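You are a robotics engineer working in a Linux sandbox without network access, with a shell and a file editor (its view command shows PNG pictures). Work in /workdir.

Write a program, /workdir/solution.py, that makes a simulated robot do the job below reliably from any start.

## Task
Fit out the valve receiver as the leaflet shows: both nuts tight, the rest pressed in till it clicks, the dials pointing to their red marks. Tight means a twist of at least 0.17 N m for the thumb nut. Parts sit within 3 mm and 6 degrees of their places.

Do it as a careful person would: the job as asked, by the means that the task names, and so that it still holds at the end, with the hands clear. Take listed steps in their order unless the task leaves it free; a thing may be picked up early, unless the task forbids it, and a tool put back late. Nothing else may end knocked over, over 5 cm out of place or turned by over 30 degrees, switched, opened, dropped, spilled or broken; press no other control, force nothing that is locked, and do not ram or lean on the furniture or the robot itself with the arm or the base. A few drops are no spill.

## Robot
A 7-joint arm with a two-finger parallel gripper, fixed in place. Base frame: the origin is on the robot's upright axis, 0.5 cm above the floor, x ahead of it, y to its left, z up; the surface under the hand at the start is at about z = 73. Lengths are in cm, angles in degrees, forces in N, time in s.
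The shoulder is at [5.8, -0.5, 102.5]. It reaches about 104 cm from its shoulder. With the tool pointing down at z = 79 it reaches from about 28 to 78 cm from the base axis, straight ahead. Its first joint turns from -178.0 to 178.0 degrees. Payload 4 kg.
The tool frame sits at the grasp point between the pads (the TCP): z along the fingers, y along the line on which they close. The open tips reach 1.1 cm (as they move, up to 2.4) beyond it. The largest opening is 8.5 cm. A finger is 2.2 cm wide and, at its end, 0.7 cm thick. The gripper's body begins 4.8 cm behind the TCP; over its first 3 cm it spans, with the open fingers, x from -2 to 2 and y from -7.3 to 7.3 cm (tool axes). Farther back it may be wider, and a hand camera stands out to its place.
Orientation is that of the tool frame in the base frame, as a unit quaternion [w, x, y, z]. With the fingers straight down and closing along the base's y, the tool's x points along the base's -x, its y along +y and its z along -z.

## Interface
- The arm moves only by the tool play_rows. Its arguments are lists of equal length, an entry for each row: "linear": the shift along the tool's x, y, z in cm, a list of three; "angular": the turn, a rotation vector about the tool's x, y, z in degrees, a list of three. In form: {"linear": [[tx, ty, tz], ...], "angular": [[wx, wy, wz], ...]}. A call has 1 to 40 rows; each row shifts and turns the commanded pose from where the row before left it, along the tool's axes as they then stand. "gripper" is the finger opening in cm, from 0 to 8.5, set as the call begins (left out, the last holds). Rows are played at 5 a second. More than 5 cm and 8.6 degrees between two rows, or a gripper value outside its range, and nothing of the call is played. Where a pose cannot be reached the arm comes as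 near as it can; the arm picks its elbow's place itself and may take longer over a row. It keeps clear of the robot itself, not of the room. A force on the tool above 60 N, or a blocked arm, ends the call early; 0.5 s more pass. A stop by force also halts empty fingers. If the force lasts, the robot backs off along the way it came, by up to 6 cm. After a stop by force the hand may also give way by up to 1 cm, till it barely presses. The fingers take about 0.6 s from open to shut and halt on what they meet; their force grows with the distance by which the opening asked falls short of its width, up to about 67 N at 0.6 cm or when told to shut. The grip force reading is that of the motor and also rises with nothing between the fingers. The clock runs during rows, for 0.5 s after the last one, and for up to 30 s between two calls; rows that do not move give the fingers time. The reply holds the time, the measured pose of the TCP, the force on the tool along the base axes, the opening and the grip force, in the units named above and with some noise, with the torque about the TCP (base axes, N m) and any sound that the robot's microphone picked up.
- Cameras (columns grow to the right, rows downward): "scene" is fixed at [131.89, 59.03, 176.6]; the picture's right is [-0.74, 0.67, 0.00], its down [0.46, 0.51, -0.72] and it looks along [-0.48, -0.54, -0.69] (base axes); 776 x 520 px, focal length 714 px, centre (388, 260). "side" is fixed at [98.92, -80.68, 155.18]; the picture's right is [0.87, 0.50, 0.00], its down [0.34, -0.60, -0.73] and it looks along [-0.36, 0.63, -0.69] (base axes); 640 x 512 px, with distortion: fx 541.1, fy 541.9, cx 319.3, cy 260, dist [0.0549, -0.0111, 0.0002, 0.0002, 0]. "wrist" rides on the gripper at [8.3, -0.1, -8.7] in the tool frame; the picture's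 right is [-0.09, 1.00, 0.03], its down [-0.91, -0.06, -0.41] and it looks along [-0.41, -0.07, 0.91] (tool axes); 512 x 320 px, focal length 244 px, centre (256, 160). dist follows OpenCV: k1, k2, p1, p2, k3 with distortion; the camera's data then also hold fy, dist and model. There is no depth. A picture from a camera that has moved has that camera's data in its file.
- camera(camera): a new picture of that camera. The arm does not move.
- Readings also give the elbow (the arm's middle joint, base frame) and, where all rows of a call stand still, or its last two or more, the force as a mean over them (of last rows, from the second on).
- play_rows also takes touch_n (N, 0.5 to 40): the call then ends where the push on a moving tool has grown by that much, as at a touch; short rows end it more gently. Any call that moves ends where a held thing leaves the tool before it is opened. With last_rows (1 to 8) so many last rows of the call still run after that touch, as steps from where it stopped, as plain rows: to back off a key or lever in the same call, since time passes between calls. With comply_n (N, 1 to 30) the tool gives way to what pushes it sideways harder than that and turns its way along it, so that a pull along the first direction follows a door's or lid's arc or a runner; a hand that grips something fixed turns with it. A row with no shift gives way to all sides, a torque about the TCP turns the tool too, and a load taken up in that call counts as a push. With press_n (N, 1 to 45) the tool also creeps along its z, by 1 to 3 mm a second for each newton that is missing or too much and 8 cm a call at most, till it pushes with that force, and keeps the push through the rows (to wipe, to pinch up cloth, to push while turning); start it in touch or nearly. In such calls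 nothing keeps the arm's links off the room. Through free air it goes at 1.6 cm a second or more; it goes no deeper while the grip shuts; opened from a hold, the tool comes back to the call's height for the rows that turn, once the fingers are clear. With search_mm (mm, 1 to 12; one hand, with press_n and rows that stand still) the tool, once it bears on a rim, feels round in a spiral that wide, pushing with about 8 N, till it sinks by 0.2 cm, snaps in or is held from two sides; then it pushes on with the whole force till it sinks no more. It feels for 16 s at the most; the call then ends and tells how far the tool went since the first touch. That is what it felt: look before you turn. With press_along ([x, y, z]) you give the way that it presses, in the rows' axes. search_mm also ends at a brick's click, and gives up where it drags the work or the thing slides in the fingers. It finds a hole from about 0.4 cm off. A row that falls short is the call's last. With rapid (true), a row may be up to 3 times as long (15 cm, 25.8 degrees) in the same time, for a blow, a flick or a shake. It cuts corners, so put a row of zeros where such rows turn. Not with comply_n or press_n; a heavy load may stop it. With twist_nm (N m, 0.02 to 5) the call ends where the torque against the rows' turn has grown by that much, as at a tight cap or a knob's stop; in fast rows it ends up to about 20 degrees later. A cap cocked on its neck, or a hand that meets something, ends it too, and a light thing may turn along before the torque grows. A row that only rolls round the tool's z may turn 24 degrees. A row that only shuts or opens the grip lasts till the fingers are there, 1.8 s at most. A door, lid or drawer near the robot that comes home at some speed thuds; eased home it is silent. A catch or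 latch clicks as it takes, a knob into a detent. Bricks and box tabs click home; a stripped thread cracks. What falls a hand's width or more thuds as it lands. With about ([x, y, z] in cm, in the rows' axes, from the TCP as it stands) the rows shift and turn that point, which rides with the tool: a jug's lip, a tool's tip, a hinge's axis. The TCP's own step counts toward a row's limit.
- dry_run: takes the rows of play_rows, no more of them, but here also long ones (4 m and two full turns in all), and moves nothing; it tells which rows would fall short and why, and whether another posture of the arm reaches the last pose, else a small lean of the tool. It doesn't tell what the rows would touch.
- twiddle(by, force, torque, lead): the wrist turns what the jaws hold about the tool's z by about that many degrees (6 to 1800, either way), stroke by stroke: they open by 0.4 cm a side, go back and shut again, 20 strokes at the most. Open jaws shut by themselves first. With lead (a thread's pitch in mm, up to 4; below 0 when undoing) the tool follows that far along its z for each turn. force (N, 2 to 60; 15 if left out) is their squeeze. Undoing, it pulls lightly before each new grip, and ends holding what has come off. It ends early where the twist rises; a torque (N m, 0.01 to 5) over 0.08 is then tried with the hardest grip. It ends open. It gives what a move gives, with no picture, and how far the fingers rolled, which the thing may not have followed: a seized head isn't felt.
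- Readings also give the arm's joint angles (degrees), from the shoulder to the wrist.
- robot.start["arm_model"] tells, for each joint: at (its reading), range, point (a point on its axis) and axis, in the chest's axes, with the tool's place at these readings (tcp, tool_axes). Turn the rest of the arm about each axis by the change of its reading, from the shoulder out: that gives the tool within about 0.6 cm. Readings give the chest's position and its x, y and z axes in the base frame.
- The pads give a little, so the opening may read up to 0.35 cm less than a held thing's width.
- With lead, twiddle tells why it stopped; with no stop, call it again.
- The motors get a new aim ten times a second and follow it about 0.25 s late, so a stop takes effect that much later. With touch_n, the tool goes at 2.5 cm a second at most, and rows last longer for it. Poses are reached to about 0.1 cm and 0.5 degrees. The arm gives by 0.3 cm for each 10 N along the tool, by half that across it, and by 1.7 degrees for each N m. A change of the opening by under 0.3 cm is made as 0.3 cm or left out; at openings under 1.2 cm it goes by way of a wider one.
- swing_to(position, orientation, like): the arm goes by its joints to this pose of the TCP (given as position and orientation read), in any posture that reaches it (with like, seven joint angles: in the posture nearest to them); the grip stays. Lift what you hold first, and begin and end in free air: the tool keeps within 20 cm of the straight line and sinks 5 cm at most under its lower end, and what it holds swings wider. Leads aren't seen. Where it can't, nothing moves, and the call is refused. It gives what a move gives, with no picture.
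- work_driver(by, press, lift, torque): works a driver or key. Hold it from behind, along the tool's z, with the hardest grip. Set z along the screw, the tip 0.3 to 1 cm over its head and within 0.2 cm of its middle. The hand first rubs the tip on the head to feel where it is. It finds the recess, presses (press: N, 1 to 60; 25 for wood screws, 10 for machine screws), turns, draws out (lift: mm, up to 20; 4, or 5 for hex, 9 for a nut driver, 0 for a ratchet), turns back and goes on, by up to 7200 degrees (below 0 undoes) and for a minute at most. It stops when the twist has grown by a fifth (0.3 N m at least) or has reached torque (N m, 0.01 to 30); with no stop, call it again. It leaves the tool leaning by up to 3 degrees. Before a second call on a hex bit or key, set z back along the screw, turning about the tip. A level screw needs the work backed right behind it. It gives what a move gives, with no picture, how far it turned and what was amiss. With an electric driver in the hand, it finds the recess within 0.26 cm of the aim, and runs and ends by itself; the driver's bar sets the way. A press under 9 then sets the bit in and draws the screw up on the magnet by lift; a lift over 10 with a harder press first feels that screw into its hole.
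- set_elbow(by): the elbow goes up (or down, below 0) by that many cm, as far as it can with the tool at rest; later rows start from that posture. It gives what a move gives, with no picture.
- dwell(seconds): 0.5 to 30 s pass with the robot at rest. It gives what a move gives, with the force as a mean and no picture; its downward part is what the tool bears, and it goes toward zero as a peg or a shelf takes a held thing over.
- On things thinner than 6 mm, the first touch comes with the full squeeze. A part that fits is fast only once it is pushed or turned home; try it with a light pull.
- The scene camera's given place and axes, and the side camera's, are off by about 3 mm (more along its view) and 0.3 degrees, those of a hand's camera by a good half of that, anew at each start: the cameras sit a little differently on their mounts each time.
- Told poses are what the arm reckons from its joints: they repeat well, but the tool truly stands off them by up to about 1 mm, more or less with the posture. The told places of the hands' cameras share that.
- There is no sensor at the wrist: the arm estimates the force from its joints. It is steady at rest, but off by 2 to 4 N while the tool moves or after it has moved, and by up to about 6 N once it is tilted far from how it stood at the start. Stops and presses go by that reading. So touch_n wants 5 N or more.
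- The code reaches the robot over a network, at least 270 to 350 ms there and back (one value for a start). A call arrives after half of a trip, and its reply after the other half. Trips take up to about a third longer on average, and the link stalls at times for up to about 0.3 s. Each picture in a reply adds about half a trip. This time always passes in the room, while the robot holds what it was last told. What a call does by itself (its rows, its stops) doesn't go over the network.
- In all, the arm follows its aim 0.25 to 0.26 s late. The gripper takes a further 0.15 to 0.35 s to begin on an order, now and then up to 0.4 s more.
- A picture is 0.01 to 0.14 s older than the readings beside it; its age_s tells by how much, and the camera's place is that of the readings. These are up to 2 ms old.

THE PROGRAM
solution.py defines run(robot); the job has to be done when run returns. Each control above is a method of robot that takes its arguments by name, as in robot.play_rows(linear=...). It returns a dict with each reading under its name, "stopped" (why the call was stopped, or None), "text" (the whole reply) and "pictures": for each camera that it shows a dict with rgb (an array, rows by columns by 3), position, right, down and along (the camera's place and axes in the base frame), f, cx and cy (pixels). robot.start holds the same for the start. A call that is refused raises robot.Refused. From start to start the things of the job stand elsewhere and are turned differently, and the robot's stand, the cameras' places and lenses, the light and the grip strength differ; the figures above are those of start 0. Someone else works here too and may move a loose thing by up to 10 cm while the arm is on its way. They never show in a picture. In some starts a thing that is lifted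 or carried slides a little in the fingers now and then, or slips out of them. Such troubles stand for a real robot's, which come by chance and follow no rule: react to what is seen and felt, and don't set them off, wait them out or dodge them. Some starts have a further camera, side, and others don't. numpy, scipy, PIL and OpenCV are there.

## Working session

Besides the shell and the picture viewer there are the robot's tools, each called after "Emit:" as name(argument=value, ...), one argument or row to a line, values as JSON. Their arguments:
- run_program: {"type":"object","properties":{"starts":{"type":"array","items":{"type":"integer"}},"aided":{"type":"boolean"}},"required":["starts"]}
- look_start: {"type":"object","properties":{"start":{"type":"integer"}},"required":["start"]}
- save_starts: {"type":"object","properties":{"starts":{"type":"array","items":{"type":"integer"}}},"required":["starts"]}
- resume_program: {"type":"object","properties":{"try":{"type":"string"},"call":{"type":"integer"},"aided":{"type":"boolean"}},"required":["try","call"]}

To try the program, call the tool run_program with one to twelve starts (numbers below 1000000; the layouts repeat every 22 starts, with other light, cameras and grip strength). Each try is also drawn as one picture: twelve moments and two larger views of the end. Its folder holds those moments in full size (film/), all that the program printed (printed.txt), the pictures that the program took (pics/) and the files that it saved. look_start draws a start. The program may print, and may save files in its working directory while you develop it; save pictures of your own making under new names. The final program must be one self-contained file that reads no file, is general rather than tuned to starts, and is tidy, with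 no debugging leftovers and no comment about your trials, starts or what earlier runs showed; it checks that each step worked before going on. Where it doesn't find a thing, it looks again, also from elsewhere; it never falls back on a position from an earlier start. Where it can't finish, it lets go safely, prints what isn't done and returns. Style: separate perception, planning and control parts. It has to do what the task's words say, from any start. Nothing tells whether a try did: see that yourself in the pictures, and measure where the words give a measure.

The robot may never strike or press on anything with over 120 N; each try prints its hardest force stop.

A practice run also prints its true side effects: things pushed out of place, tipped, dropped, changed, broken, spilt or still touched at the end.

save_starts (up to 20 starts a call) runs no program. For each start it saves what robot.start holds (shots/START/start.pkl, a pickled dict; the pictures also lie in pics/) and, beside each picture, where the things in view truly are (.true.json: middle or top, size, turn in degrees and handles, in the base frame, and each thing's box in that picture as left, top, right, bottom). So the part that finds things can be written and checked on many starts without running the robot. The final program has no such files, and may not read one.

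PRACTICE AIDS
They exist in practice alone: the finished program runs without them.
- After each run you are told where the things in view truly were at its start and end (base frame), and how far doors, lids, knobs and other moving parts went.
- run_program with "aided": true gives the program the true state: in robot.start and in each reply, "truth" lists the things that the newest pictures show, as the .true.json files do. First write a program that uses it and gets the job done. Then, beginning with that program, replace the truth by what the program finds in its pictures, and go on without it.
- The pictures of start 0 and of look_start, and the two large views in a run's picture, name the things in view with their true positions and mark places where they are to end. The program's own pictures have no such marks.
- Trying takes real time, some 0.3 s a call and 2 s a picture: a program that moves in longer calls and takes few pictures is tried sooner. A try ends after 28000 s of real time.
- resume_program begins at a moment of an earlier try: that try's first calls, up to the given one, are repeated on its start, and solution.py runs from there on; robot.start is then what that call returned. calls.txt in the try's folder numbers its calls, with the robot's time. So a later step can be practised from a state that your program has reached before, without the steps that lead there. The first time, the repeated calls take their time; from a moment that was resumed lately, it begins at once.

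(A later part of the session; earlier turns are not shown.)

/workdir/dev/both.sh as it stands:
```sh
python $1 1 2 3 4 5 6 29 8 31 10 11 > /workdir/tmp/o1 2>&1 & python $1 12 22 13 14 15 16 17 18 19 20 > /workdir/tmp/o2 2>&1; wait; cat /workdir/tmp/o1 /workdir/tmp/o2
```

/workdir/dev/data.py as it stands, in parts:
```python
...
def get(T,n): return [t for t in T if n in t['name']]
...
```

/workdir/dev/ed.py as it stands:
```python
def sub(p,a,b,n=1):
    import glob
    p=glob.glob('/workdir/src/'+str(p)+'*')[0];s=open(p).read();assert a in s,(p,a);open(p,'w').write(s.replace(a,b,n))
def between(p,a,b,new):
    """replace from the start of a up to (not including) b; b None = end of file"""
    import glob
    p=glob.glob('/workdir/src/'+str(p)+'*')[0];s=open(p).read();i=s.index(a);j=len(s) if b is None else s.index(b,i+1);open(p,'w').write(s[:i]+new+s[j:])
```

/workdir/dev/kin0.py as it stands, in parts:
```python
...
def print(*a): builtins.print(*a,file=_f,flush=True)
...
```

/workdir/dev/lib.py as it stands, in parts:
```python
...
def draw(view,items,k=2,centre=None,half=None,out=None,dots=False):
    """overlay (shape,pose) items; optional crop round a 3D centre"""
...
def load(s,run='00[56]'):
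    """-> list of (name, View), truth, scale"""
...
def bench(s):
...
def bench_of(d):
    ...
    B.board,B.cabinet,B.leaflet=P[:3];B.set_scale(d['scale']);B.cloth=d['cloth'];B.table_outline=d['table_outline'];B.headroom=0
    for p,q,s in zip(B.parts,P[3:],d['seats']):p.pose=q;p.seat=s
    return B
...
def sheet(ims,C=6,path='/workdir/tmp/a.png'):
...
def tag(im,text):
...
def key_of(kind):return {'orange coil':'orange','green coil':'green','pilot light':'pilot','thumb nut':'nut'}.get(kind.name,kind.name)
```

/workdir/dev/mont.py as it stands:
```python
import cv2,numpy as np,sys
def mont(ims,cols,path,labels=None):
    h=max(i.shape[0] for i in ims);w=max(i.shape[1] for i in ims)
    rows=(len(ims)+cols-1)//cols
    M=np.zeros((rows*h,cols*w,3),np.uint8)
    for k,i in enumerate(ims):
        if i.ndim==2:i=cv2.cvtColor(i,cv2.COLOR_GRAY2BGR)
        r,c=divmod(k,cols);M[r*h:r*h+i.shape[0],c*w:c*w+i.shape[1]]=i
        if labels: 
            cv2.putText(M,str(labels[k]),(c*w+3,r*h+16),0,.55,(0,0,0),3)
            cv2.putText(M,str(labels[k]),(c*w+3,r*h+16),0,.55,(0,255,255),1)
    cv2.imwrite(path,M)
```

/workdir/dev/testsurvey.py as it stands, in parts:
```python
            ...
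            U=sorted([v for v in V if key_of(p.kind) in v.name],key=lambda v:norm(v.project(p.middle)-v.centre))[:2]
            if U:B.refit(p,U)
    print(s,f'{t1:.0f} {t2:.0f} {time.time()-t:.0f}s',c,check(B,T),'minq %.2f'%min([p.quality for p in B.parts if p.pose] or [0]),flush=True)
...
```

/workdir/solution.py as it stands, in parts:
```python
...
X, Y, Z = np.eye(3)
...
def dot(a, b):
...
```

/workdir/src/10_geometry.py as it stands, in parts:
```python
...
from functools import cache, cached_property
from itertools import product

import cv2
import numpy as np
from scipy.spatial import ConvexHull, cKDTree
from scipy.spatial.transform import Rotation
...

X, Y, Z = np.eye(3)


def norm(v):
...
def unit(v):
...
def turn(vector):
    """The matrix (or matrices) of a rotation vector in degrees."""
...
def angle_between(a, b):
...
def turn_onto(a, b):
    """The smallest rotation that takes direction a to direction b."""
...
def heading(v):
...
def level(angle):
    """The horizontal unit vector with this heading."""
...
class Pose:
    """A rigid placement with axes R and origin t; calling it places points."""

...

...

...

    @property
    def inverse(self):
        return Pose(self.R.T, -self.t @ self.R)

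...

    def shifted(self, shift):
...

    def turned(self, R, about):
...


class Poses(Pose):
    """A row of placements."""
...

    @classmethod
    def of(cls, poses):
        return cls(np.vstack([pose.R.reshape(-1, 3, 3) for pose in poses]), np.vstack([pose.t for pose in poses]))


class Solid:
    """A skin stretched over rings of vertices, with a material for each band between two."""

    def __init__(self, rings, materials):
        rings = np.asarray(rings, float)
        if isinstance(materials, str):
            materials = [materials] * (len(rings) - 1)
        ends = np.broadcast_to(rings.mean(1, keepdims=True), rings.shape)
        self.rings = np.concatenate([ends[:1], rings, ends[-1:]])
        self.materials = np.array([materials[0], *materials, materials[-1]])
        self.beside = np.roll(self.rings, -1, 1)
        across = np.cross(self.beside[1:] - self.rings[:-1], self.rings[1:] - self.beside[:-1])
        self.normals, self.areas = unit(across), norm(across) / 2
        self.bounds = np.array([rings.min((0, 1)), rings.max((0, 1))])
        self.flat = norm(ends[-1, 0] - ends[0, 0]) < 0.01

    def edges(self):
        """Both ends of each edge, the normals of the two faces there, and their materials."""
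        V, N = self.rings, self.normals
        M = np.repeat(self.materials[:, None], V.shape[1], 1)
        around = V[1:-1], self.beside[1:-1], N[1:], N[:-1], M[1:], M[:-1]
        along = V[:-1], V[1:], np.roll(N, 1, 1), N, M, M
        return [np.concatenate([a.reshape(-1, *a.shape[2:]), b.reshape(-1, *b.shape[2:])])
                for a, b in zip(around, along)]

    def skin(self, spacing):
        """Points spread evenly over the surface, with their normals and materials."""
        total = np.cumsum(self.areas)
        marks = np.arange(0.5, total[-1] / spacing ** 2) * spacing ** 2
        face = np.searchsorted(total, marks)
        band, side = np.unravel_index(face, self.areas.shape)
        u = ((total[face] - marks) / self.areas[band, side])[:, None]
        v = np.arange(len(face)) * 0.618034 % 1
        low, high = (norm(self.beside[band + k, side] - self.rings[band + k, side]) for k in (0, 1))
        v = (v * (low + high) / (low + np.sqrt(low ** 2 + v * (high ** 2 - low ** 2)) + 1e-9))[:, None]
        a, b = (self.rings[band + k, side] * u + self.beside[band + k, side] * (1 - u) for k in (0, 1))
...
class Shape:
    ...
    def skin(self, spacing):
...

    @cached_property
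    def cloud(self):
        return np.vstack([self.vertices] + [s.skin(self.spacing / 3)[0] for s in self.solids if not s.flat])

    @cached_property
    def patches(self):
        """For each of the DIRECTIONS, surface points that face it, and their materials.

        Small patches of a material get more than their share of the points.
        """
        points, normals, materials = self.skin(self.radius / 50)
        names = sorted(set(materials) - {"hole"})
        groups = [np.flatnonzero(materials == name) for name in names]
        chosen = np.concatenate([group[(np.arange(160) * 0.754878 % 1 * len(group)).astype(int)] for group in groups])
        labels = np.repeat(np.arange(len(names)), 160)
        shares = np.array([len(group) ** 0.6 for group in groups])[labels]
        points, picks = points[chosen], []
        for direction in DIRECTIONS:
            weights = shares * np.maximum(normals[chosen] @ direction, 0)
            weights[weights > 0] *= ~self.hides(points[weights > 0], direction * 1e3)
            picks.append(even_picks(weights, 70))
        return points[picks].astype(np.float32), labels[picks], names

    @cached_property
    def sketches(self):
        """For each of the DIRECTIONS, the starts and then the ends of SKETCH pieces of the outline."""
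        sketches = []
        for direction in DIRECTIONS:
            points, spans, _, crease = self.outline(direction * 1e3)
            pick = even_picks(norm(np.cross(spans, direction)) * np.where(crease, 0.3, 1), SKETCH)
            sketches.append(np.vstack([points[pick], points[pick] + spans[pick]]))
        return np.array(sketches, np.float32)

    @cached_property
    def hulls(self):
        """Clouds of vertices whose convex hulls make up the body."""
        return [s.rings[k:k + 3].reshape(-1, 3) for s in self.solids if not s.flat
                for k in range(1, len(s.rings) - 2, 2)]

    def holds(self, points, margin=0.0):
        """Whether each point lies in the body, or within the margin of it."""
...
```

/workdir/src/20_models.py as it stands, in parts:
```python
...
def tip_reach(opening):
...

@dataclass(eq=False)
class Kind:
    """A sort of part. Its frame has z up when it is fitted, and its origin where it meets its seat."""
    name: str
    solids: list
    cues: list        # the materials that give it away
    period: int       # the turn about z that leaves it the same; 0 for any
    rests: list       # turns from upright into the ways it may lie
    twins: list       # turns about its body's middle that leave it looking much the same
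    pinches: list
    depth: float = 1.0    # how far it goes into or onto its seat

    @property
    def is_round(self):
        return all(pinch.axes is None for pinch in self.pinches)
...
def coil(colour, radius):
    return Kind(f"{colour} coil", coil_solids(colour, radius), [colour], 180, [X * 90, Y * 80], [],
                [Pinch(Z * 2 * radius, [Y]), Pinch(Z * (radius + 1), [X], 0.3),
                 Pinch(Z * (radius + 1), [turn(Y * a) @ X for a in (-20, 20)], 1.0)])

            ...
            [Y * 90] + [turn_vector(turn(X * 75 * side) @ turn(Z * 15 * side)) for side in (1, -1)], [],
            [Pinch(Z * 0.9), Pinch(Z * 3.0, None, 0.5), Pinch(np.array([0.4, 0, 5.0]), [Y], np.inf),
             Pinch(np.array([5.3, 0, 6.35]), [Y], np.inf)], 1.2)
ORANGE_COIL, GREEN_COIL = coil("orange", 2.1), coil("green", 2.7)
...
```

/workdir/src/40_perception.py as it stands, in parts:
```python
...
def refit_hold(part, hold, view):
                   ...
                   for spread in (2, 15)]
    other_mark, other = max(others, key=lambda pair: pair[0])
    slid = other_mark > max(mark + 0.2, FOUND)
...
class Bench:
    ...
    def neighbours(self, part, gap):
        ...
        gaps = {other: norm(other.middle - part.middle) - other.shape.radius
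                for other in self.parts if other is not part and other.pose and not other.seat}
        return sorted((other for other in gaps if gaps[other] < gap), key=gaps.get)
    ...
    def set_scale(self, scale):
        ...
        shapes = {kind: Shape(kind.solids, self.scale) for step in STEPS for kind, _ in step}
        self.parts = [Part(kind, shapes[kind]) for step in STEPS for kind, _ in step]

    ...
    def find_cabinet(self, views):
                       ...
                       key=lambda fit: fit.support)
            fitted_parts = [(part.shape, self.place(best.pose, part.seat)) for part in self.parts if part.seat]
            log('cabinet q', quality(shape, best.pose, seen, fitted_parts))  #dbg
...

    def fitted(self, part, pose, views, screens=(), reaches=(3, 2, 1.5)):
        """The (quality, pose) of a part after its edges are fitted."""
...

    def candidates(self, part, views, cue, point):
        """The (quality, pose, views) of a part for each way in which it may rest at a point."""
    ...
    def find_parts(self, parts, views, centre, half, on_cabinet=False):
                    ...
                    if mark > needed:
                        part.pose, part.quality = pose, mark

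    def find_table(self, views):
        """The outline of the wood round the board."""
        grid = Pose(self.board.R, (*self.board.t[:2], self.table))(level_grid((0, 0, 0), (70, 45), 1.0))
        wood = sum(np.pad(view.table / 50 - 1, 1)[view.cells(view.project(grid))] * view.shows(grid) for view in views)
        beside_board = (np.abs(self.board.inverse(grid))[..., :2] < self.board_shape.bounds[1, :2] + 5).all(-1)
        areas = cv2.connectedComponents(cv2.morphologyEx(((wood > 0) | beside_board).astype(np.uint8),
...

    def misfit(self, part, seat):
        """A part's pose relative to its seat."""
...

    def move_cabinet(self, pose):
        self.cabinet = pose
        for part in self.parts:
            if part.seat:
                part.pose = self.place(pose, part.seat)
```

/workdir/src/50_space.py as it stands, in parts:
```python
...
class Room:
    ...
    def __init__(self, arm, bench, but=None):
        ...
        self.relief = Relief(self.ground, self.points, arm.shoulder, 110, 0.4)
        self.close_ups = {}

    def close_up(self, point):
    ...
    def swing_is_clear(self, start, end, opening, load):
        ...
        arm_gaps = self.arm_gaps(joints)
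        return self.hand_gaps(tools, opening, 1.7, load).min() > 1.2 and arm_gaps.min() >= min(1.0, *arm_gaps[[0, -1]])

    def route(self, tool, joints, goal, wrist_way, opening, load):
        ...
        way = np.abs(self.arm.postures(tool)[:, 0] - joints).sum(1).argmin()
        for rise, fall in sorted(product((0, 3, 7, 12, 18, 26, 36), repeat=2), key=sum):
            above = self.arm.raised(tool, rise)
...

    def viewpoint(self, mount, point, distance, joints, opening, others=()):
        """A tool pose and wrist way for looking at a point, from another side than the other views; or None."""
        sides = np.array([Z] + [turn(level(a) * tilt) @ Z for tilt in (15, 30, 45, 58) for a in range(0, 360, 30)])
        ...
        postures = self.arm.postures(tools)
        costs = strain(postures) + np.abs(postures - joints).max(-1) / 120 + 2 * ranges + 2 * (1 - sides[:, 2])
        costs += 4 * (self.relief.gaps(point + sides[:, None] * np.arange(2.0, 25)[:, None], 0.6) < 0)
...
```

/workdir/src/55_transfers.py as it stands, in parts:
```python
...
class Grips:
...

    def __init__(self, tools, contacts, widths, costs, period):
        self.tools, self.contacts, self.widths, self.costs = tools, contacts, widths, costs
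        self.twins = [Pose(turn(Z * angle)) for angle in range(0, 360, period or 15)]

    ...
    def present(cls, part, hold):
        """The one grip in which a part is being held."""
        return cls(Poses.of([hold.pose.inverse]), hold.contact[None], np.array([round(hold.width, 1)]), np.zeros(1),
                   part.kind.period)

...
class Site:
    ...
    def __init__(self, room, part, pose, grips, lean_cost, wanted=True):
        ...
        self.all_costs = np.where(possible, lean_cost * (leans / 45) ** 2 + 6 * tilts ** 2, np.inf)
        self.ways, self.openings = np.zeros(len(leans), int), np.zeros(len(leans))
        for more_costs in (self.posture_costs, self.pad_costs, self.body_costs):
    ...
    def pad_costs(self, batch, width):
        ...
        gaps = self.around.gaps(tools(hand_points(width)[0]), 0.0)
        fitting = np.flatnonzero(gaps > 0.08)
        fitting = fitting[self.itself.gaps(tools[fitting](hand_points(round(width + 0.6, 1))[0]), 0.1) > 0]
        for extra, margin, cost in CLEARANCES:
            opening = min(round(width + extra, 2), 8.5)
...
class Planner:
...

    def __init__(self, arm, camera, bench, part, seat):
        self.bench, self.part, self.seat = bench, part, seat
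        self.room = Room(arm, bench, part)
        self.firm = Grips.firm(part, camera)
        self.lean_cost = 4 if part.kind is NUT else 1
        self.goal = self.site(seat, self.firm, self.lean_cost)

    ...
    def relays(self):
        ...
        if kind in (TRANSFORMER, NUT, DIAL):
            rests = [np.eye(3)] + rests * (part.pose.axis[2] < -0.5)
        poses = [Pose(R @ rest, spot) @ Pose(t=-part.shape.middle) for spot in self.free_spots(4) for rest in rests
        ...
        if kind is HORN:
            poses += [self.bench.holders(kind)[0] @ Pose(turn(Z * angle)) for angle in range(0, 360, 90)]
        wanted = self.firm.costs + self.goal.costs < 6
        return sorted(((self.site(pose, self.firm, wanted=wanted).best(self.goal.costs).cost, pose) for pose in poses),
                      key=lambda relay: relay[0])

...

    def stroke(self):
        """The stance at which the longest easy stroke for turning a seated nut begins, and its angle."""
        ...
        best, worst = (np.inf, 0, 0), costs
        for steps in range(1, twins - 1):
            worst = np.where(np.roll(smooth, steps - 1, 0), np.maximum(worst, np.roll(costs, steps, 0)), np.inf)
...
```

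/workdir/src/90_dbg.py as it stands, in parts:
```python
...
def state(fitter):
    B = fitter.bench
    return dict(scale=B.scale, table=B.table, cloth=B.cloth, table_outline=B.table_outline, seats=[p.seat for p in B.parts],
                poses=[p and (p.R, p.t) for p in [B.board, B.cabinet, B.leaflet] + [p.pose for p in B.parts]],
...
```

```bash
cd /workdir && sleep 200; cat tmp/o1 tmp/o2
```

```text
1 3 14 24s [] [] minq 0.66
2 3 14 26s [] ['green coil d=0.4 tilt 0+16 q=1.02'] minq 0.68
3 3 15 29s ['thumb nut d=0.4 tilt 0+6 q=0.65', 'green coil d=0.3 tilt 0+15 q=0.71'] ['thumb nut MISSING', 'thumb nut d=0.2 tilt 0+12 q=0.66'] minq 0.65
4 3 13 23s [] [] minq 0.78
5 3 14 26s [] [] minq 0.77
6 3 17 28s ['condenser MISSING'] ['condenser d=0.4 tilt 111+2 q=0.54'] minq 0.54
29 3 15 28s [] [] minq 0.79
8 3 17 32s ['horn d=0.5 tilt 0+1 q=0.55'] ['condenser d=0.3 tilt 90+11 q=0.80'] minq 0.62
31 3 17 30s ['orange coil d=0.5 tilt 80+3 q=0.80', 'horn d=0.4 tilt 0+1 q=0.82'] ['horn d=0.5 tilt 0+1 q=0.88'] minq 0.65
10 3 14 27s ['thumb nut d=0.1 tilt 0+11 q=0.96', 'orange coil d=2.0 tilt 63+49 q=0.84'] [] minq 0.68
11 3 13 24s [] [] minq 0.79
12 3 13 24s ['condenser d=0.9 tilt 116-87 q=0.66'] ['thumb nut MISSING', 'condenser d=0.9 tilt 116-87 q=0.63'] minq 0.63
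22 3 15 26s ['orange coil d=2.1 tilt 91-2 q=0.69', 'green coil d=0.2 tilt 0+12 q=1.15', 'gold valve MISSING'] ['orange coil d=0.5 tilt 91-1 q=0.79', 'gold valve MISSING'] minq 0.79
13 3 13 25s [] [] minq 0.67
14 2 13 24s ['condenser d=1.2 tilt 90-80 q=0.51'] [] minq 0.68
15 3 17 29s ['thumb nut d=0.3 tilt 0+11 q=0.94', 'pilot light d=0.1 tilt 87-11 q=0.90'] [] minq 0.62
16 3 14 27s ['orange coil d=0.2 tilt 0+11 q=1.06'] [] minq 0.76
17 4 16 26s [] ['thumb nut d=0.2 tilt 0+12 q=0.96'] minq 0.51
18 3 17 30s [] [] minq 0.68
19 3 13 24s [] ['thumb nut MISSING'] minq 0.85
20 3 13 23s [] [] minq 0.70
```

```bash
cd /workdir && cat > tmp/n.py <<'E'
import sys;sys.path.insert(0,'/workdir/dev')
from lib import *
ims=[]
for s,key in ((3,'nut'),(12,'nut'),(19,'nut'),(12,'condenser')):
    V,T,sc=load(s);B=bench(s)
    for v in [v for v in V if key in v.name]:
        ts=[t for t in v.truth if key in t['name']]
        t=min(ts or D.get(T,key),key=lambda t:norm(v.project(np.array(t['centre']))-v.centre))
        ims.append(tag(draw(v,[(p.shape,p.pose) for p in B.parts if p.pose and key in p.kind.name],centre=np.array(t['centre']),half=3.5,out=200),f"{s} {t['centre'][:2]} {norm(v.camera.t-t['centre']):.0f}"))
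sheet(ims,8)
E
python tmp/n.py
```

```text
(no output)
```

View /workdir/tmp/a.png

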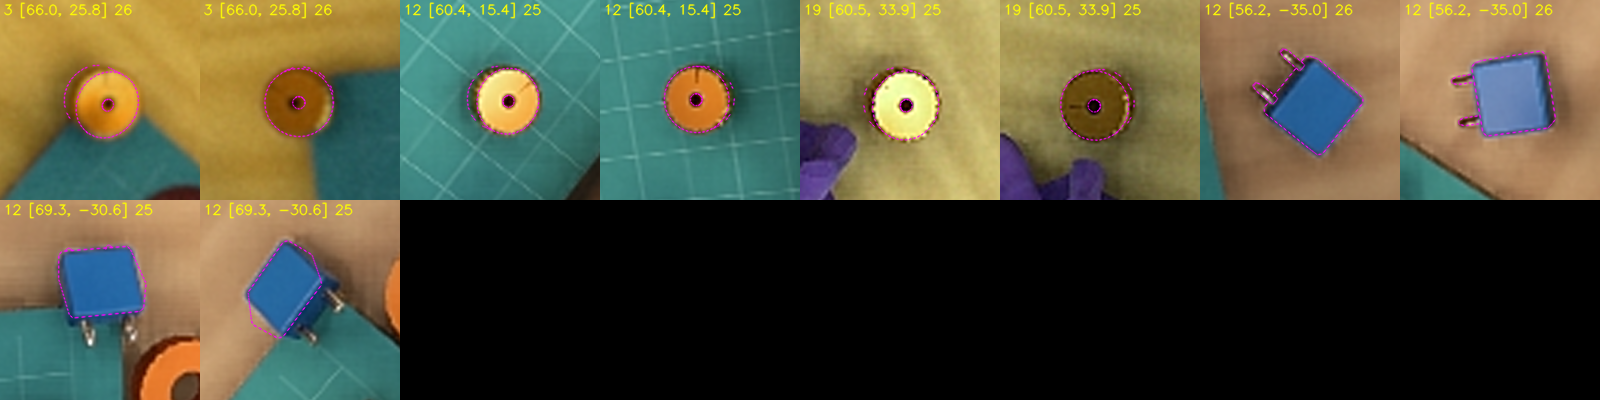

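```bash
cd /workdir && python - <<'E'
import sys;sys.path.insert(0,'dev')
from ed import *
between(40,'''@dataclass(eq=False)
class Part:''','''    @property
    def middle''','''@dataclass(eq=False)
class Part:
    kind: Kind
    shape: Shape
    seat: tuple
    pose: Pose = None
    quality: float = 0.0
    last_seen: np.ndarray = None
    seated: bool = False
    clicked: bool = False
    done: bool = False
    failures: list = field(default_factory=list)    # tool poses at which handling it went wrong

''')
sub(40,'[Part(kind, shapes[kind]) for step in STEPS for kind, _ in step]','[Part(kind, shapes[kind], seat) for step in STEPS for kind, seat in step]')
sub(40,'other.pose and not other.seat}','other.pose and not other.seated}')
sub(40,'for part in self.parts if part.seat]','for part in self.parts if part.seated]')
sub(40,'''            if part.seat:
''','''            if part.seated:
''')
between(40,'''    def misfit(self''','''    def move_cabinet''','''    def seat(self, part):
        return self.place(self.cabinet, part.seat)

    def misfit(self, part):
        """A part's pose relative to its seat."""
        return self.seat(part).inverse @ part.pose

    def is_in_seat(self, part):
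        misfit = self.misfit(part)
        return norm(misfit.t[:2]) < 0.3 and abs(misfit.t[2]) < 0.75 * part.depth and angle_between(misfit.axis, Z) < 10

''')
between(40,'''    def fitted(self, part, pose, views, screens=()''','''    def candidates''','''    def fitted(self, part, pose, views, screens=(), reaches=(3, 2, 1.5), tilt=5):
        """The (quality, pose) of a part after its edges are fitted."""
        pose = fit_edges(part.shape, pose, views, [0.3] * 3 + [tilt, tilt, 5], reaches, screens,
                         Pose(t=pose(part.shape.middle))).pose
        return quality(part.shape, pose, views, screens) - self.oddness(part, pose), pose

    def sharpen(self, part, pose, views, screens):
        """The best (quality, pose) among a pose, tipped versions of it and those that look much the same.

        A pose in which the part stands or lies flat is taken if it is nearly as good.
        """
        def best_of(poses, tilt=5):
            return max((self.fitted(part, pose, views, screens, (4, 3, 2, 1.5, 1.2), tilt) for pose in poses), key=first)

        body = part.shape.solids[0].bounds.mean(0)
        _, pose = best_of([pose] + [pose.turned(turn(level(a) * 14), pose(body)) for a in (0, 120, 240)])
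        twins = [pose @ Pose().turned(turn(vector), body) for vector in part.kind.twins]
        if len(twins) > 3:
            twins.sort(key=lambda twin: -quality(part.shape, twin, views))
        mark, pose = best_of([pose] + twins[:3])
        up = max((pose.R @ axis for axis in ([Z, Y, -Y] if part.kind.period == 180 else [Z])), key=lambda axis: axis[2])
        if angle_between(up, Z) < 25:
            flat_mark, flat = best_of([pose.turned(turn_onto(up, Z), pose(body))], 0.01)
            if flat_mark > mark - 0.05:
                return max(mark, flat_mark), flat
        return mark, pose

    def tumbled(self, part, middle, views, screens):
        """The best (quality, pose) of a part near a point, however it is turned."""
        seeds = [Pose(R, middle) @ Pose(t=-part.shape.middle) for R in Rotation.random(1200, 0).as_matrix()]
        poses = [fit_roughly(part.shape, group, views, [0.15 * part.shape.radius] * 3, [12] * 3)[1]
                 for group in np.array_split(seeds, 10)]
        finds = sorted((self.fitted(part, pose, views, screens) for pose in poses), key=first)
        return max((self.sharpen(part, pose, views, screens) for _, pose in finds[-2:]), key=first)

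''')
sub(40,'''            part.pose, part.quality = pose, mark
        self.find_parts([other''','''            part.pose, part.quality = pose, mark
        if part.quality < 0.9:
            mark, pose = self.tumbled(part, part.middle if part.pose else middle, views, self.screens(part, middle))
            log('tumbled %.2f' % mark)  #dbg
            if mark > max(part.quality + 0.03, FOUND) and self.is_free(part, pose):
                part.pose, part.quality = pose, mark
        self.find_parts([other''')
sub(10,'from itertools import product\n','from itertools import product\nfrom operator import itemgetter\n')
sub(10,'X, Y, Z = np.eye(3)\n','X, Y, Z = np.eye(3)\nfirst = itemgetter(0)\n')
sub(10,'from scipy.spatial import','from scipy.ndimage import gaussian_filter\nfrom scipy.spatial import')
sub(40,'key=lambda pair: pair[0])','key=first)',9)

# ---- planning
sub(50,'''        self.close_ups = {}
''','''        self.swing_floor = bench.table + (12 if bench.lost else 7)
        self.close_ups = {}
''')
sub(50,'''        return self.hand_gaps(tools, opening, 1.7, load).min() > 1.2 and arm_gaps.min() >= min(1.0, *arm_gaps[[0, -1]])
''','''        return (tools(np.vstack([*hand_points(round(opening)), load]))[..., 2].min() > self.swing_floor
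                and self.hand_gaps(tools, opening, 2.1, load).min() > 2.2
                and arm_gaps.min() >= min(2.0, *arm_gaps[[0, -1]]))
''')
sub(50,'product((0, 3, 7, 12, 18, 26, 36), repeat=2)','product((0, 3, 6, 9, 13, 18, 26, 36), repeat=2)')
sub(50,'''joints, opening, others=()):
        """A tool pose and wrist way for looking at a point, from another side than the other views; or None."""''','''joints, opening, others, side):
        """A tool pose and wrist way for looking at a point from near one side, but not as the other views do; or None."""''')
sub(50,'''2 * ranges + 2 * (1 - sides[:, 2])''','''2 * ranges + (8 - 6 * side[2]) * (1 - sides @ side)''')
between(55,'''    @classmethod
    def along(''','''    @classmethod
    def present(''','''    @classmethod
    def along(cls, part, lines, down, leans, period):
        """Grips that close along lines (pinch, axis, cost), with the tool leaning about each."""
        columns = []
        depths, sides = PAD_PLACES.T
        for pinch, axis, cost in lines:
            point = pinch.point * part.shape.scale
            offsets = part.shape.cloud - point
            along = offsets @ axis
            near, core = (along[dot(offsets, offsets) - along ** 2 < reach ** 2] for reach in (1.05, 0.5))
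            width, middle = round(np.ptp(near) + 0.05, 1), (near.min() + near.max()) / 2
            if width > min(8.0, np.ptp(core) + 0.65):
                continue
            wider = offsets[np.abs(along - middle) > width / 2 + 0.04][::3]
            contacts = np.c_[sides, 0 * sides, tip_reach(width) - depths]
            costs = cost + 0.7 * (1.3 - depths) ** 2 + 0.5 * np.abs(sides)
            for ahead in turn(np.outer(leans, axis)) @ unit(down - axis * (axis @ down)):
                R = np.c_[np.cross(axis, ahead), axis, ahead]
                x, _, z = (wider @ R).T[..., None]
                good = ~((np.abs(x + sides) < 1.1) & (z < depths) & (z > depths - 3.75)).any(0)
                good &= bool(pinch.axes) | (depths + 0.55 * abs(ahead[2]) > 0.3)
                columns.append([np.asarray(column)[good] for column in (
                    [R] * len(good), point + axis * middle - contacts @ R.T, contacts, [width] * len(good), costs)])
        R, t, *others = map(np.concatenate, zip(*columns))
        return cls(Poses(R, t), *others, period)

    @classmethod
    def firm(cls, part, camera):
        """The grips in which a part stays as it is. Those in which it hides its foot from the camera cost more."""
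        fan = [level(roll_of(part) + angle) for angle in range(0, part.kind.period or 15, 15)]
        lines = [(pinch, axis, pinch.cost)
                 for pinch in part.kind.pinches if np.isfinite(pinch.cost) for axis in pinch.axes or fan]
        leans = [0] + [side * a for a in (12, 24, 35, 45, 55, 65, 78, 90, 105, 120, 140, 180) for side in (1, -1)]
        grips = cls.along(part, lines, -Z, leans, part.kind.period)
        eyes = grips.tools(camera[None])[:, 0]
        if part.kind in VALVES:
            grips.costs += 0.6 * np.clip((55 - angle_between(eyes, Z)) / 20, 0, 1)
        if part.kind is HORN:
            grips.costs += 1.5 * part.shape.hides(np.tile(-1.2 * X, (len(eyes), 1)), eyes) * (eyes[:, 2] > 4)
        return grips

    @classmethod
    def makeshift(cls, part):
        """Grips from any side, for getting a part out of an awkward place; it may turn in them."""
        lines = []
        for pinch, angle, tilt in product(part.kind.pinches, range(0, 360, 15), (0, -14, 14, -28, 28)):
            axis = unit(level(angle) + Z * np.tan(np.radians(tilt))) @ part.pose.R
            skew = np.arccos(min(np.abs(np.array(pinch.axes) @ axis).max() if pinch.axes else norm(axis[:2]), 1))
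            if skew < 0.5 or np.isfinite(pinch.cost):
                lines.append((pinch, axis, 1 + 1.5 * skew + min(pinch.cost, 1.5)))
        return cls.along(part, lines, -part.pose.R[2], (0, -14, 14, -28, 28, -45, 45, -60, 60), 360)

''')
sub(55,'''        self.ways, self.openings =''','''        for failed in part.failures:
            self.all_costs += 2 * np.exp(-3 * ((self.tools.R - failed.R) ** 2).sum((1, 2)) - norm(self.tools.t - failed.t) / 2)
        self.ways, self.openings =''')
sub(55,'''    def __init__(self, arm, camera, bench, part, seat):
        self.bench, self.part, self.seat = bench, part, seat
''','''    def __init__(self, arm, camera, bench, part):
        self.bench, self.part, self.seat = bench, part, bench.seat(part)
''')
sub(55,'self.goal = self.site(seat,','self.goal = self.site(self.seat,')
sub(55,'rests * (part.pose.axis[2] < -0.5)','(rests if part.pose.axis[2] < -0.5 else [])')
sub(55,'[self.bench.holders(kind)[0] @ Pose(turn(Z * angle)) for angle in range(0, 360, 90)]','self.bench.holders(kind)')
sub(55,'''self.goal.costs).cost, pose) for pose in poses),
                      key=lambda relay: relay[0])''','''self.goal.costs).cost, pose) for pose in poses), key=first)''')
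sub(55,'for steps in range(1, twins - 1):','for steps in range(1, 12):')
E
cat > dev/testplan.py <<'E'
from lib import *
arm=Arm({'chest position':[0,0,102.48]})
for s in map(int,sys.argv[1:]):
    B=bench(s);out=[];t=time.time()
    for p in B.parts:
        if p.pose:
            P=p.pose(p.shape.vertices);p.pose=p.pose.shifted(Z*max(0,(B.ground(P)-P[:,2]).max()))
    for p in B.parts:
        goal=B.seat(p)
        if p.pose is None:p.pose=goal;continue
        P=Planner(arm,np.array([8.3,0,-8.7]),B,p);T=P.taking();n=p.kind.name[:5]
        if np.isfinite(T.cost):
            if T.cost>4 or p.kind is HORN:out.append(f'{n} {getattr(T,"note","d")[0]}{T.cost:.1f}/{P.goal.best().cost:.1f}')
        else:out.append(f'{n.upper()} X[goal {P.goal.best().cost:.1f} relay {P.relays[0][0]:.1f}]')
        p.pose=goal;p.seated=True
    print(s,f'{time.time()-t:.0f}s',' '.join(out),flush=True)
E
sed -i 's/p.pose=q;p.seat=s/p.pose=q;p.seated=bool(s)/' dev/lib.py; sed -i 's/seats=\[p.seat for/seats=[p.seated for/' src/90_dbg.py
sed -i 's/            if U:B.refit(p,U)/            if U and norm(U[-1].project(p.middle)-U[-1].centre)<70:B.refit(p,U)/' dev/testsurvey.py
cd dev && sh both.sh testsurvey.py | grep -v '\[\] minq' | cut -c1-250; sh both.sh testplan.py
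```

```text
3 3 16 36s ['thumb nut d=0.6 tilt 0+0 q=0.65'] ['thumb nut d=0.6 tilt 0+0 q=0.65'] minq 0.64
6 3 18 35s ['condenser MISSING'] ['condenser d=0.5 tilt 111+1 q=0.49', 'horn d=0.4 tilt 0+0 q=0.74'] minq 0.49
31 3 16 31s ['orange coil d=0.5 tilt 80+3 q=0.80', 'horn d=0.4 tilt 0+1 q=0.82'] ['horn d=0.5 tilt 0+1 q=0.88'] minq 0.70
12 3 14 26s ['condenser d=0.9 tilt 116-87 q=0.66'] ['condenser d=0.9 tilt 116-87 q=0.64'] minq 0.64
22 3 16 31s ['orange coil d=2.1 tilt 91-1 q=0.69', 'gold valve MISSING'] ['gold valve MISSING'] minq 0.84
1 8s conde m5.7/0.1 conde r4.5/0.1 pilot r4.8/0.0 orang r6.2/0.0 horn r5.4/2.6
2 5s conde m5.6/0.1 pilot d4.7/0.2 orang d5.0/0.0 horn d3.2/1.3
3 6s conde m5.0/0.1 conde m5.9/0.1 pilot m5.9/0.1 horn d1.1/1.1
4 8s pilot r4.1/0.1 ORANG X[goal 0.2 relay 3.5] horn r8.3/4.1
5 7s conde r4.5/0.1 conde r4.0/0.1 pilot m5.8/0.2 orang r5.5/0.0 horn d1.3/1.3
6 5s conde r4.7/0.1 conde r5.8/0.1 orang r4.9/0.0 horn d2.4/2.3
29 7s CONDE X[goal 0.1 relay 2.6] conde r5.2/0.1 pilot r5.2/0.0 SILVE X[goal 0.4 relay 1.3] horn d3.4/1.3
8 5s conde m5.5/0.0 conde m5.5/0.0 pilot r4.4/0.1 orang r6.1/0.0 horn d2.8/2.1
31 7s conde m5.2/0.1 conde m5.2/0.1 orang m6.6/0.0 red v m4.7/0.5 horn d1.5/1.3
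10 7s conde r4.4/0.1 conde m6.1/0.1 pilot m5.1/0.1 orang r4.7/0.0 horn d1.3/1.2
11 5s conde r4.8/0.0 conde m5.5/0.0 horn r3.2/1.3
12 6s pilot m5.2/0.0 horn r3.8/1.3
22 6s CONDE X[goal 0.0 relay 2.6] conde m4.8/0.2 silve r4.2/0.6 horn r3.9/1.3
13 6s conde r5.7/0.1 orang r4.5/0.0 horn d1.5/1.1
14 6s conde m5.4/0.1 conde r4.1/0.1 horn d3.6/1.5
15 6s conde m5.3/0.1 ORANG X[goal 0.0 relay 2.9] horn d3.6/1.3
16 7s conde r4.7/0.2 pilot m5.5/0.1 red v r4.2/0.6 horn r7.3/3.4
17 7s conde r5.3/0.1 pilot r4.8/0.1 red v r4.3/0.5 horn r7.2/2.8
18 8s conde m5.4/0.0 conde r4.6/0.0 pilot m5.5/0.0 orang m5.4/0.1 horn d1.4/1.3
19 6s conde r4.5/0.1 conde r4.2/0.1 pilot m5.5/0.1 orang r4.8/0.0 horn d1.3/1.3
20 5s conde d4.3/0.2 conde r4.3/0.2 orang d4.1/0.5 horn d1.7/1.6
```

```bash
cd /workdir && cat > tmp/n.py <<'E'
import sys;sys.path.insert(0,'/workdir/dev')
from lib import *
ims=[]
for s,i in ((4,8),(29,3),(29,12),(22,3),(15,8),(6,4),(12,4)):
    V,T,sc=load(s);B=bench(s);p=B.parts[i]
    U=sorted([v for v in V if key_of(p.kind) in v.name],key=lambda v:norm(v.project(p.middle)-v.centre))[:2]
    if s==12:
        c=p.middle;R=[]
        for a in range(0,360,20):
            q,po=B.sharpen(p,fit_roughly(p.shape,[Pose(turn(Z*a)@turn(X*116),c)@Pose(t=-p.shape.middle)],U,[.3]*3,[5]*3)[1],U,[]);R.append((q,po))
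        q,po=max(R,key=first);print('best',q,B.oddness(p,po),angle_between(po.axis,Z),rough_scores(p.shape,np.array([po.R,p.pose.R]),np.array([po(p.shape.middle),p.middle]),U));p.pose=po
    for v in U:
        ims.append(tag(draw(v,[(p.shape,p.pose)],centre=p.middle,half=7 if s!=12 else 3,out=250),f"{s} r{norm(p.middle[:2]-[6,0]):.0f} t{angle_between(p.pose.axis,Z):.0f}"))
sheet(ims,6)
E
python tmp/n.py
```

```text
best 0.8203046491303787 0.09650709657636428 114.80633227898083 [[0.82 0.76]
 [0.5  0.56]]
```

View /workdir/tmp/a.png

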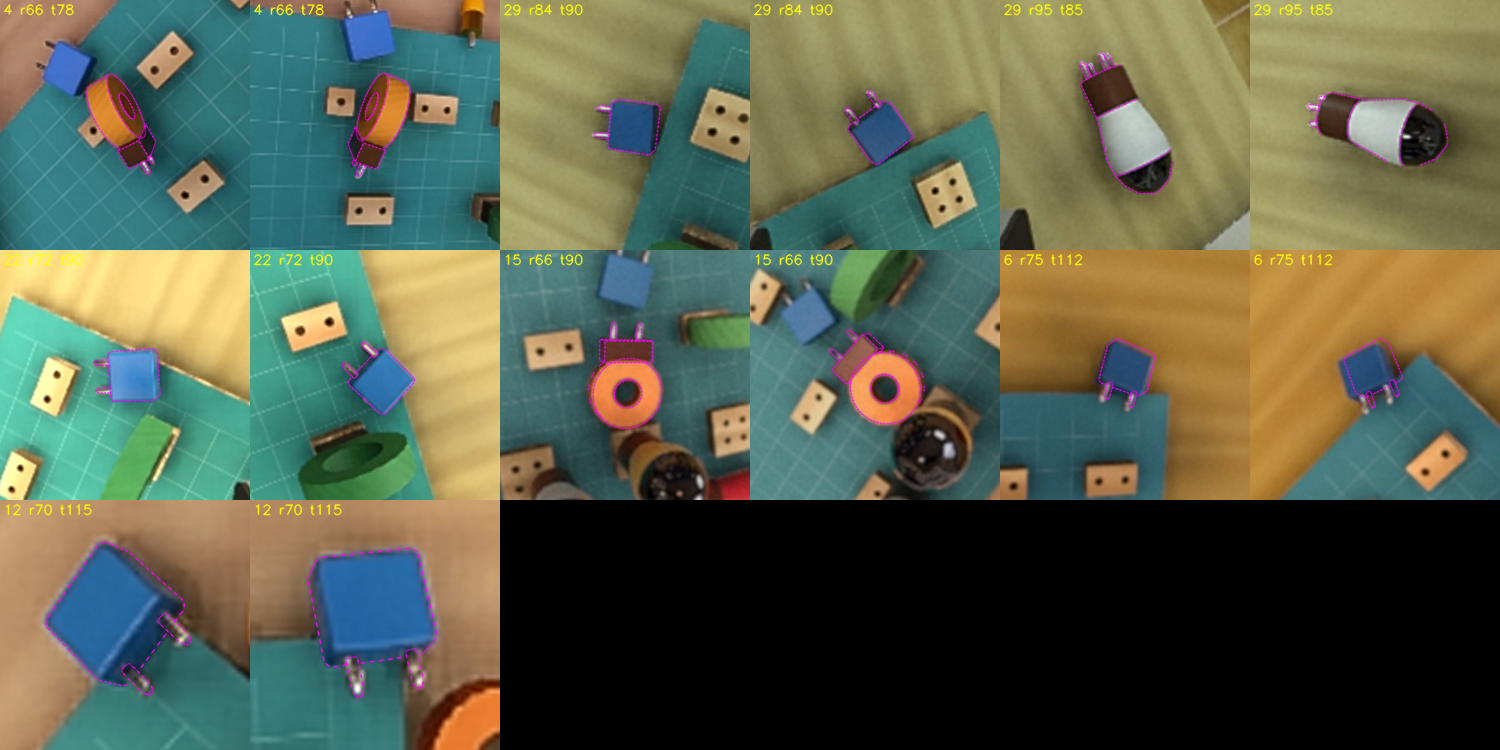

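```bash
cd /workdir && python - <<'E'
import sys;sys.path.insert(0,'dev')
from ed import *
sub(40,'np.array_split(seeds, 10)]','np.array_split(seeds, 60)]');sub(40,'finds[-2:]','finds[-4:]')
sub(20,'''[Pinch(Z * 2 * radius, [Y]), Pinch(Z * (radius + 1), [X], 0.3),
''','''[Pinch(Z * 2 * radius, [Y]), Pinch(np.array([radius - 1, 0, radius + 1.5]), [Y], 1.2),
                 Pinch(Z * (radius + 1), [X], 0.3),
''')
sub(55,'''            near, core = (along[dot(offsets, offsets) - along ** 2 < reach ** 2] for reach in (1.05, 0.5))
''','''            near = along[dot(offsets, offsets) - along ** 2 < 1.1]
''')
sub(55,'if width > min(8.0, np.ptp(core) + 0.65):','if width > 8.0:')
sub(55,'if skew < 0.5 or np.isfinite(pinch.cost):','if skew < 0.3 or part.kind is not HORN:')
sub(20,''', [Y], np.inf),
             Pinch(np.array([5.3, 0, 6.35]), [Y], np.inf)], 1.2)''',''', [Y], np.inf),
             Pinch(np.array([5.4, 0, 6.27]), [turn(X * a) @ Y for a in range(0, 180, 15)], np.inf)], 1.2)''')
sub(55,'''    def __init__(self, tools, contacts, widths, costs, period):
        self.tools, self.contacts, self.widths, self.costs = tools, contacts, widths, costs
''','''    def __init__(self, tools, contacts, widths, waisted, costs, period):
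        self.tools, self.contacts, self.widths, self.costs = tools, contacts, widths, costs
        self.waisted = waisted    # whether the part is wider elsewhere than between the pads
''')
sub(55,'''                    [R] * len(good), point + axis * middle - contacts @ R.T, contacts, [width] * len(good), costs)])''','''                    [R] * len(good), point + axis * middle - contacts @ R.T, contacts, [width] * len(good),
                    [len(wider) > 0] * len(good), costs)])''')
sub(55,'''np.array([round(hold.width, 1)]), np.zeros(1),
                   part.kind.period)''','''np.array([round(hold.width, 1)]),
                   np.zeros(1, bool), np.zeros(1), part.kind.period)''')
sub(55,'''        fitting = np.flatnonzero(gaps > 0.08)
        fitting = fitting[self.itself.gaps(tools[fitting](hand_points(round(width + 0.6, 1))[0]), 0.1) > 0]
''','''        under = self.itself.gaps(tools(hand_points(round(width + 0.6, 1))[0]), 0.1) < 0
        fitting = np.flatnonzero((gaps > 0.08) & ~(under & self.grips.waisted[batch % len(self.grips.costs)]))
''')
between(55,'''    @cached_property
    def relays''','''    def stroke''','''    @cached_property
    def relays(self):
        """Poses in which the part may be laid down, each with the cost of getting it from there to its seat."""
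        part, kind = self.part, self.part.kind
        rests = [turn(kind.rests[0]) @ turn(Z * -roll_of(part) * kind.is_round)]
        if kind in (TRANSFORMER, NUT, DIAL):
            rests = [np.eye(3)] + (rests if part.pose.axis[2] < -0.5 else [])
        poses = self.laid_out(rests) + (self.bench.holders(kind) if kind is HORN else [])
        wanted = self.firm.costs + self.goal.costs < self.goal.best().cost + 6
        return sorted(((self.site(pose, self.firm, wanted=wanted).best(self.goal.costs).cost, pose) for pose in poses), key=first)

    def laid_out(self, rests):
        """Poses at free places in which the part is turned as in these rests, with any heading."""
        shape = self.part.shape
        poses = [Pose(R @ rest, spot) @ Pose(t=-shape.middle) for spot in self.free_spots(4) for rest in rests
                 for R in turn(np.outer(range(0, 360, 30), Z))]
        return [pose.shifted(Z * (pose(shape.middle)[2] - pose(shape.vertices)[:, 2].min())) for pose in poses]

    def by_relay(self, relays, grips, costs_so_far, to_beat):
        """The best site for laying the part down and the cost of going on from there, if it beats a cost."""
        best = None
        for onward, pose in relays:
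            if onward + (grips.costs + costs_so_far).min() / 2 + 0.3 >= to_beat:
                break
            site = self.site(pose, grips, wanted=np.isfinite(costs_so_far))
            cost = onward + site.best(costs_so_far).cost / 2
            if cost < to_beat:
                best, to_beat = site, cost
        return best, to_beat

    def taking(self, aside=False):
        """The stance for taking the part, to its seat or only aside."""
        source = self.site(self.part.pose, self.firm)
        best = Stance(np.inf) if aside else source.best(self.goal.costs)
        for makeshift in (False, True):
            if best.cost < 4 + 1.5 * makeshift:
                break
            if makeshift:
                source = self.site(self.part.pose, Grips.makeshift(self.part))
            relay, cost = self.by_relay(self.relays, source.grips, source.costs, best.cost - RELAY_COST)
            if relay:
                best = source.best(relay.costs)
                best.cost, best.direct = cost + RELAY_COST, False
                best.note = ('makeshift' if makeshift else 'relay')  #dbg
        if not best:
            best = source.best()
            best.direct = False
            best.note = 'anyhow'  #dbg
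        return best

    def seating(self, hold):
        """The stance for putting the part into its seat as it is held."""
        return self.site(self.seat, Grips.present(self.part, hold), self.lean_cost).best()

    def laying_down(self, hold, anyhow=False):
        """The stance for laying the part down as it is held: well for taking it again, or just as it hangs."""
        relays = [(0, pose) for pose in self.laid_out([self.part.pose.R])] if anyhow else self.relays
        for drop in (0, 0.3, 0.8, 2) if anyhow else (0, 0.3):
            raised = [(cost, pose.shifted(Z * drop)) for cost, pose in relays]
            if site := self.by_relay(raised, Grips.present(self.part, hold), np.zeros(1), np.inf)[0]:
                return site.best()
        return Stance(np.inf)

    def raking(self):
        """How the shut fingers can push the part to a better place: their pose, the wrist way and the shift; or None."""
        room, part, best = self.room, self.part, (np.inf,)
        body, around = part.pose(part.shape.skin(0.3)[0]), room.close_up(part.middle)
        with_part = Relief(room.ground, np.vstack([room.points, part.pose(part.shape.cloud)]), part.middle, 16, 0.1)
        pads, rest = hand_points(0)
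        R = np.array([turn(level(side) * lean) @ turn(Z * roll) @ turn(Y * 180) for lean in (0, 20, 35, 50, 62, 72)
                      for side in range(0, 360 if lean else 1, 20) for roll in range(0, 360, 30)])
        tips = Poses(R, np.zeros((len(R), 3)))(pads)
        low = tips[..., 2] - tips[..., 2].min(1, keepdims=True) < np.ptp(body[:, 2]) - 0.3
        middles = (tips * low[..., None]).sum(1) / low.sum(1, keepdims=True)
        for way, length in product(map(level, range(0, 360, 20)), (1.5, 3, 6)):
            end = part.middle + way * length
            if (around.gaps(body + way * np.arange(0.5, length + 0.1, 0.5)[:, None, None], 0.0).min() < -0.4
                    or not self.bench.on_table(end + way * 6)):
                continue
            back = np.where(low, (tips - middles[:, None]) @ way, -9).max(1) + ((part.middle - body) @ way).max() + 0.35
            places = part.middle - middles - np.outer(back, way)
            places[:, 2] = body[:, 2].min() + 0.3 - tips[..., 2].min(1)
            lifts = 0.25 - np.minimum(with_part.gaps(tips + places[:, None], 0.1), 0.25)
            tools, shift = Poses(R, places + np.outer(lifts, Z)), way * (length + 0.35)
            start, finish = room.arm.postures(tools), room.arm.postures(tools.shifted(shift))
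            clear = (lifts < 0.5 * np.ptp(body[:, 2])) & (room.arm_gaps(start[0]) > 0.5)
            for share in (0, 0.5, 1):
                moved = tools.shifted(shift * share)
                clear &= (around.gaps(moved(pads), 0.0) > 0.1) & (room.relief.gaps(moved(rest), 0.4) > 0.3)
            crowding = sum(around.gaps(end[None], part.shape.radius + gap) < -gap / 2 for gap in (0, 1, 2, 3.5))
            costs = np.maximum(strain(start), strain(finish)) + 2 * lifts + 1 + R[:, 2, 2] + crowding
            costs = np.where(clear & (np.abs(finish - start).max(-1) < 50), costs, np.inf)
            wrist_way, index = np.unravel_index(costs.argmin(), costs.shape)
            cost = costs.min() + max(norm((end - room.arm.shoulder)[:2]) - 68, 0) - 0.2 * length
            best = min(best, (cost, tools[index], wrist_way, shift), key=first)
        return best[1:]

''')
sub(55,'''    @property
    def tool(self):''','''    def __bool__(self):
        return bool(np.isfinite(self.cost))

    @property
    def tool(self):''')
sub(55,'; or None."""\n        room, part, best','; or nothing."""\n        room, part, best')
E
python - <<'E'
s=open('/workdir/dev/testplan.py').read()
s=s.replace("""        else:out.append(f'{n.upper()} X[goal {P.goal.best().cost:.1f} relay {P.relays[0][0]:.1f}]')
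""","""        else:
            out.append(f'{n.upper()} X[goal {P.goal.best().cost:.1f} relay {P.relays[0][0]:.1f}]')
            for k in range(4):
                t0=time.time();r=P.raking()
                if not r:out.append('NO RAKE');break
                p.pose=p.pose.shifted(r[2]);P=Planner(arm,np.array([8.3,0,-8.7]),B,p);T=P.taking();out.append(f'rake {r[2]} lean {angle_between(r[0].axis,-Z):.0f} -> {T.cost:.1f} ({time.time()-t0:.1f}s)')
                if T:break
""").replace("if T.cost>4 or p.kind is HORN","if T.cost>6 or getattr(T,'note','')=='anyhow'")
open('/workdir/dev/testplan.py','w').write(s)
E
cd dev; python testsurvey.py 6 12; sh both.sh testplan.py
```

```text
6 3 15 46s ['condenser MISSING'] ['condenser d=0.5 tilt 111+1 q=0.49', 'horn d=0.4 tilt 0+0 q=0.74'] minq 0.49
12 3 13 26s ['condenser d=0.9 tilt 116-87 q=0.66'] [] minq 0.82
1 9s orang r6.2/0.0
2 5s 
3 7s 
4 9s orang a1.3/0.2 horn r8.3/4.1
5 8s 
6 5s 
29 21s CONDE X[goal 0.1 relay 2.6] rake [1.74 0.63 0.  ] lean 50 -> inf (2.9s) rake [-1.74  0.63  0.  ] lean 35 -> inf (3.1s) rake [-1.74 -0.63  0.  ] lean 35 -> inf (3.6s) rake [-4.86  4.08  0.  ] lean 20 -> 5.2 (2.9s)
8 6s orang r6.1/0.0
31 8s orang m6.3/0.0
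10 7s conde m6.1/0.1
11 5s 
12 7s 
22 6s conde m6.9/0.0
13 5s 
14 7s 
15 6s ORANG X[goal 0.0 relay 2.9] NO RAKE
16 8s horn r7.3/3.4
17 8s horn r7.2/2.8
18 10s 
19 7s 
20 6s 
```

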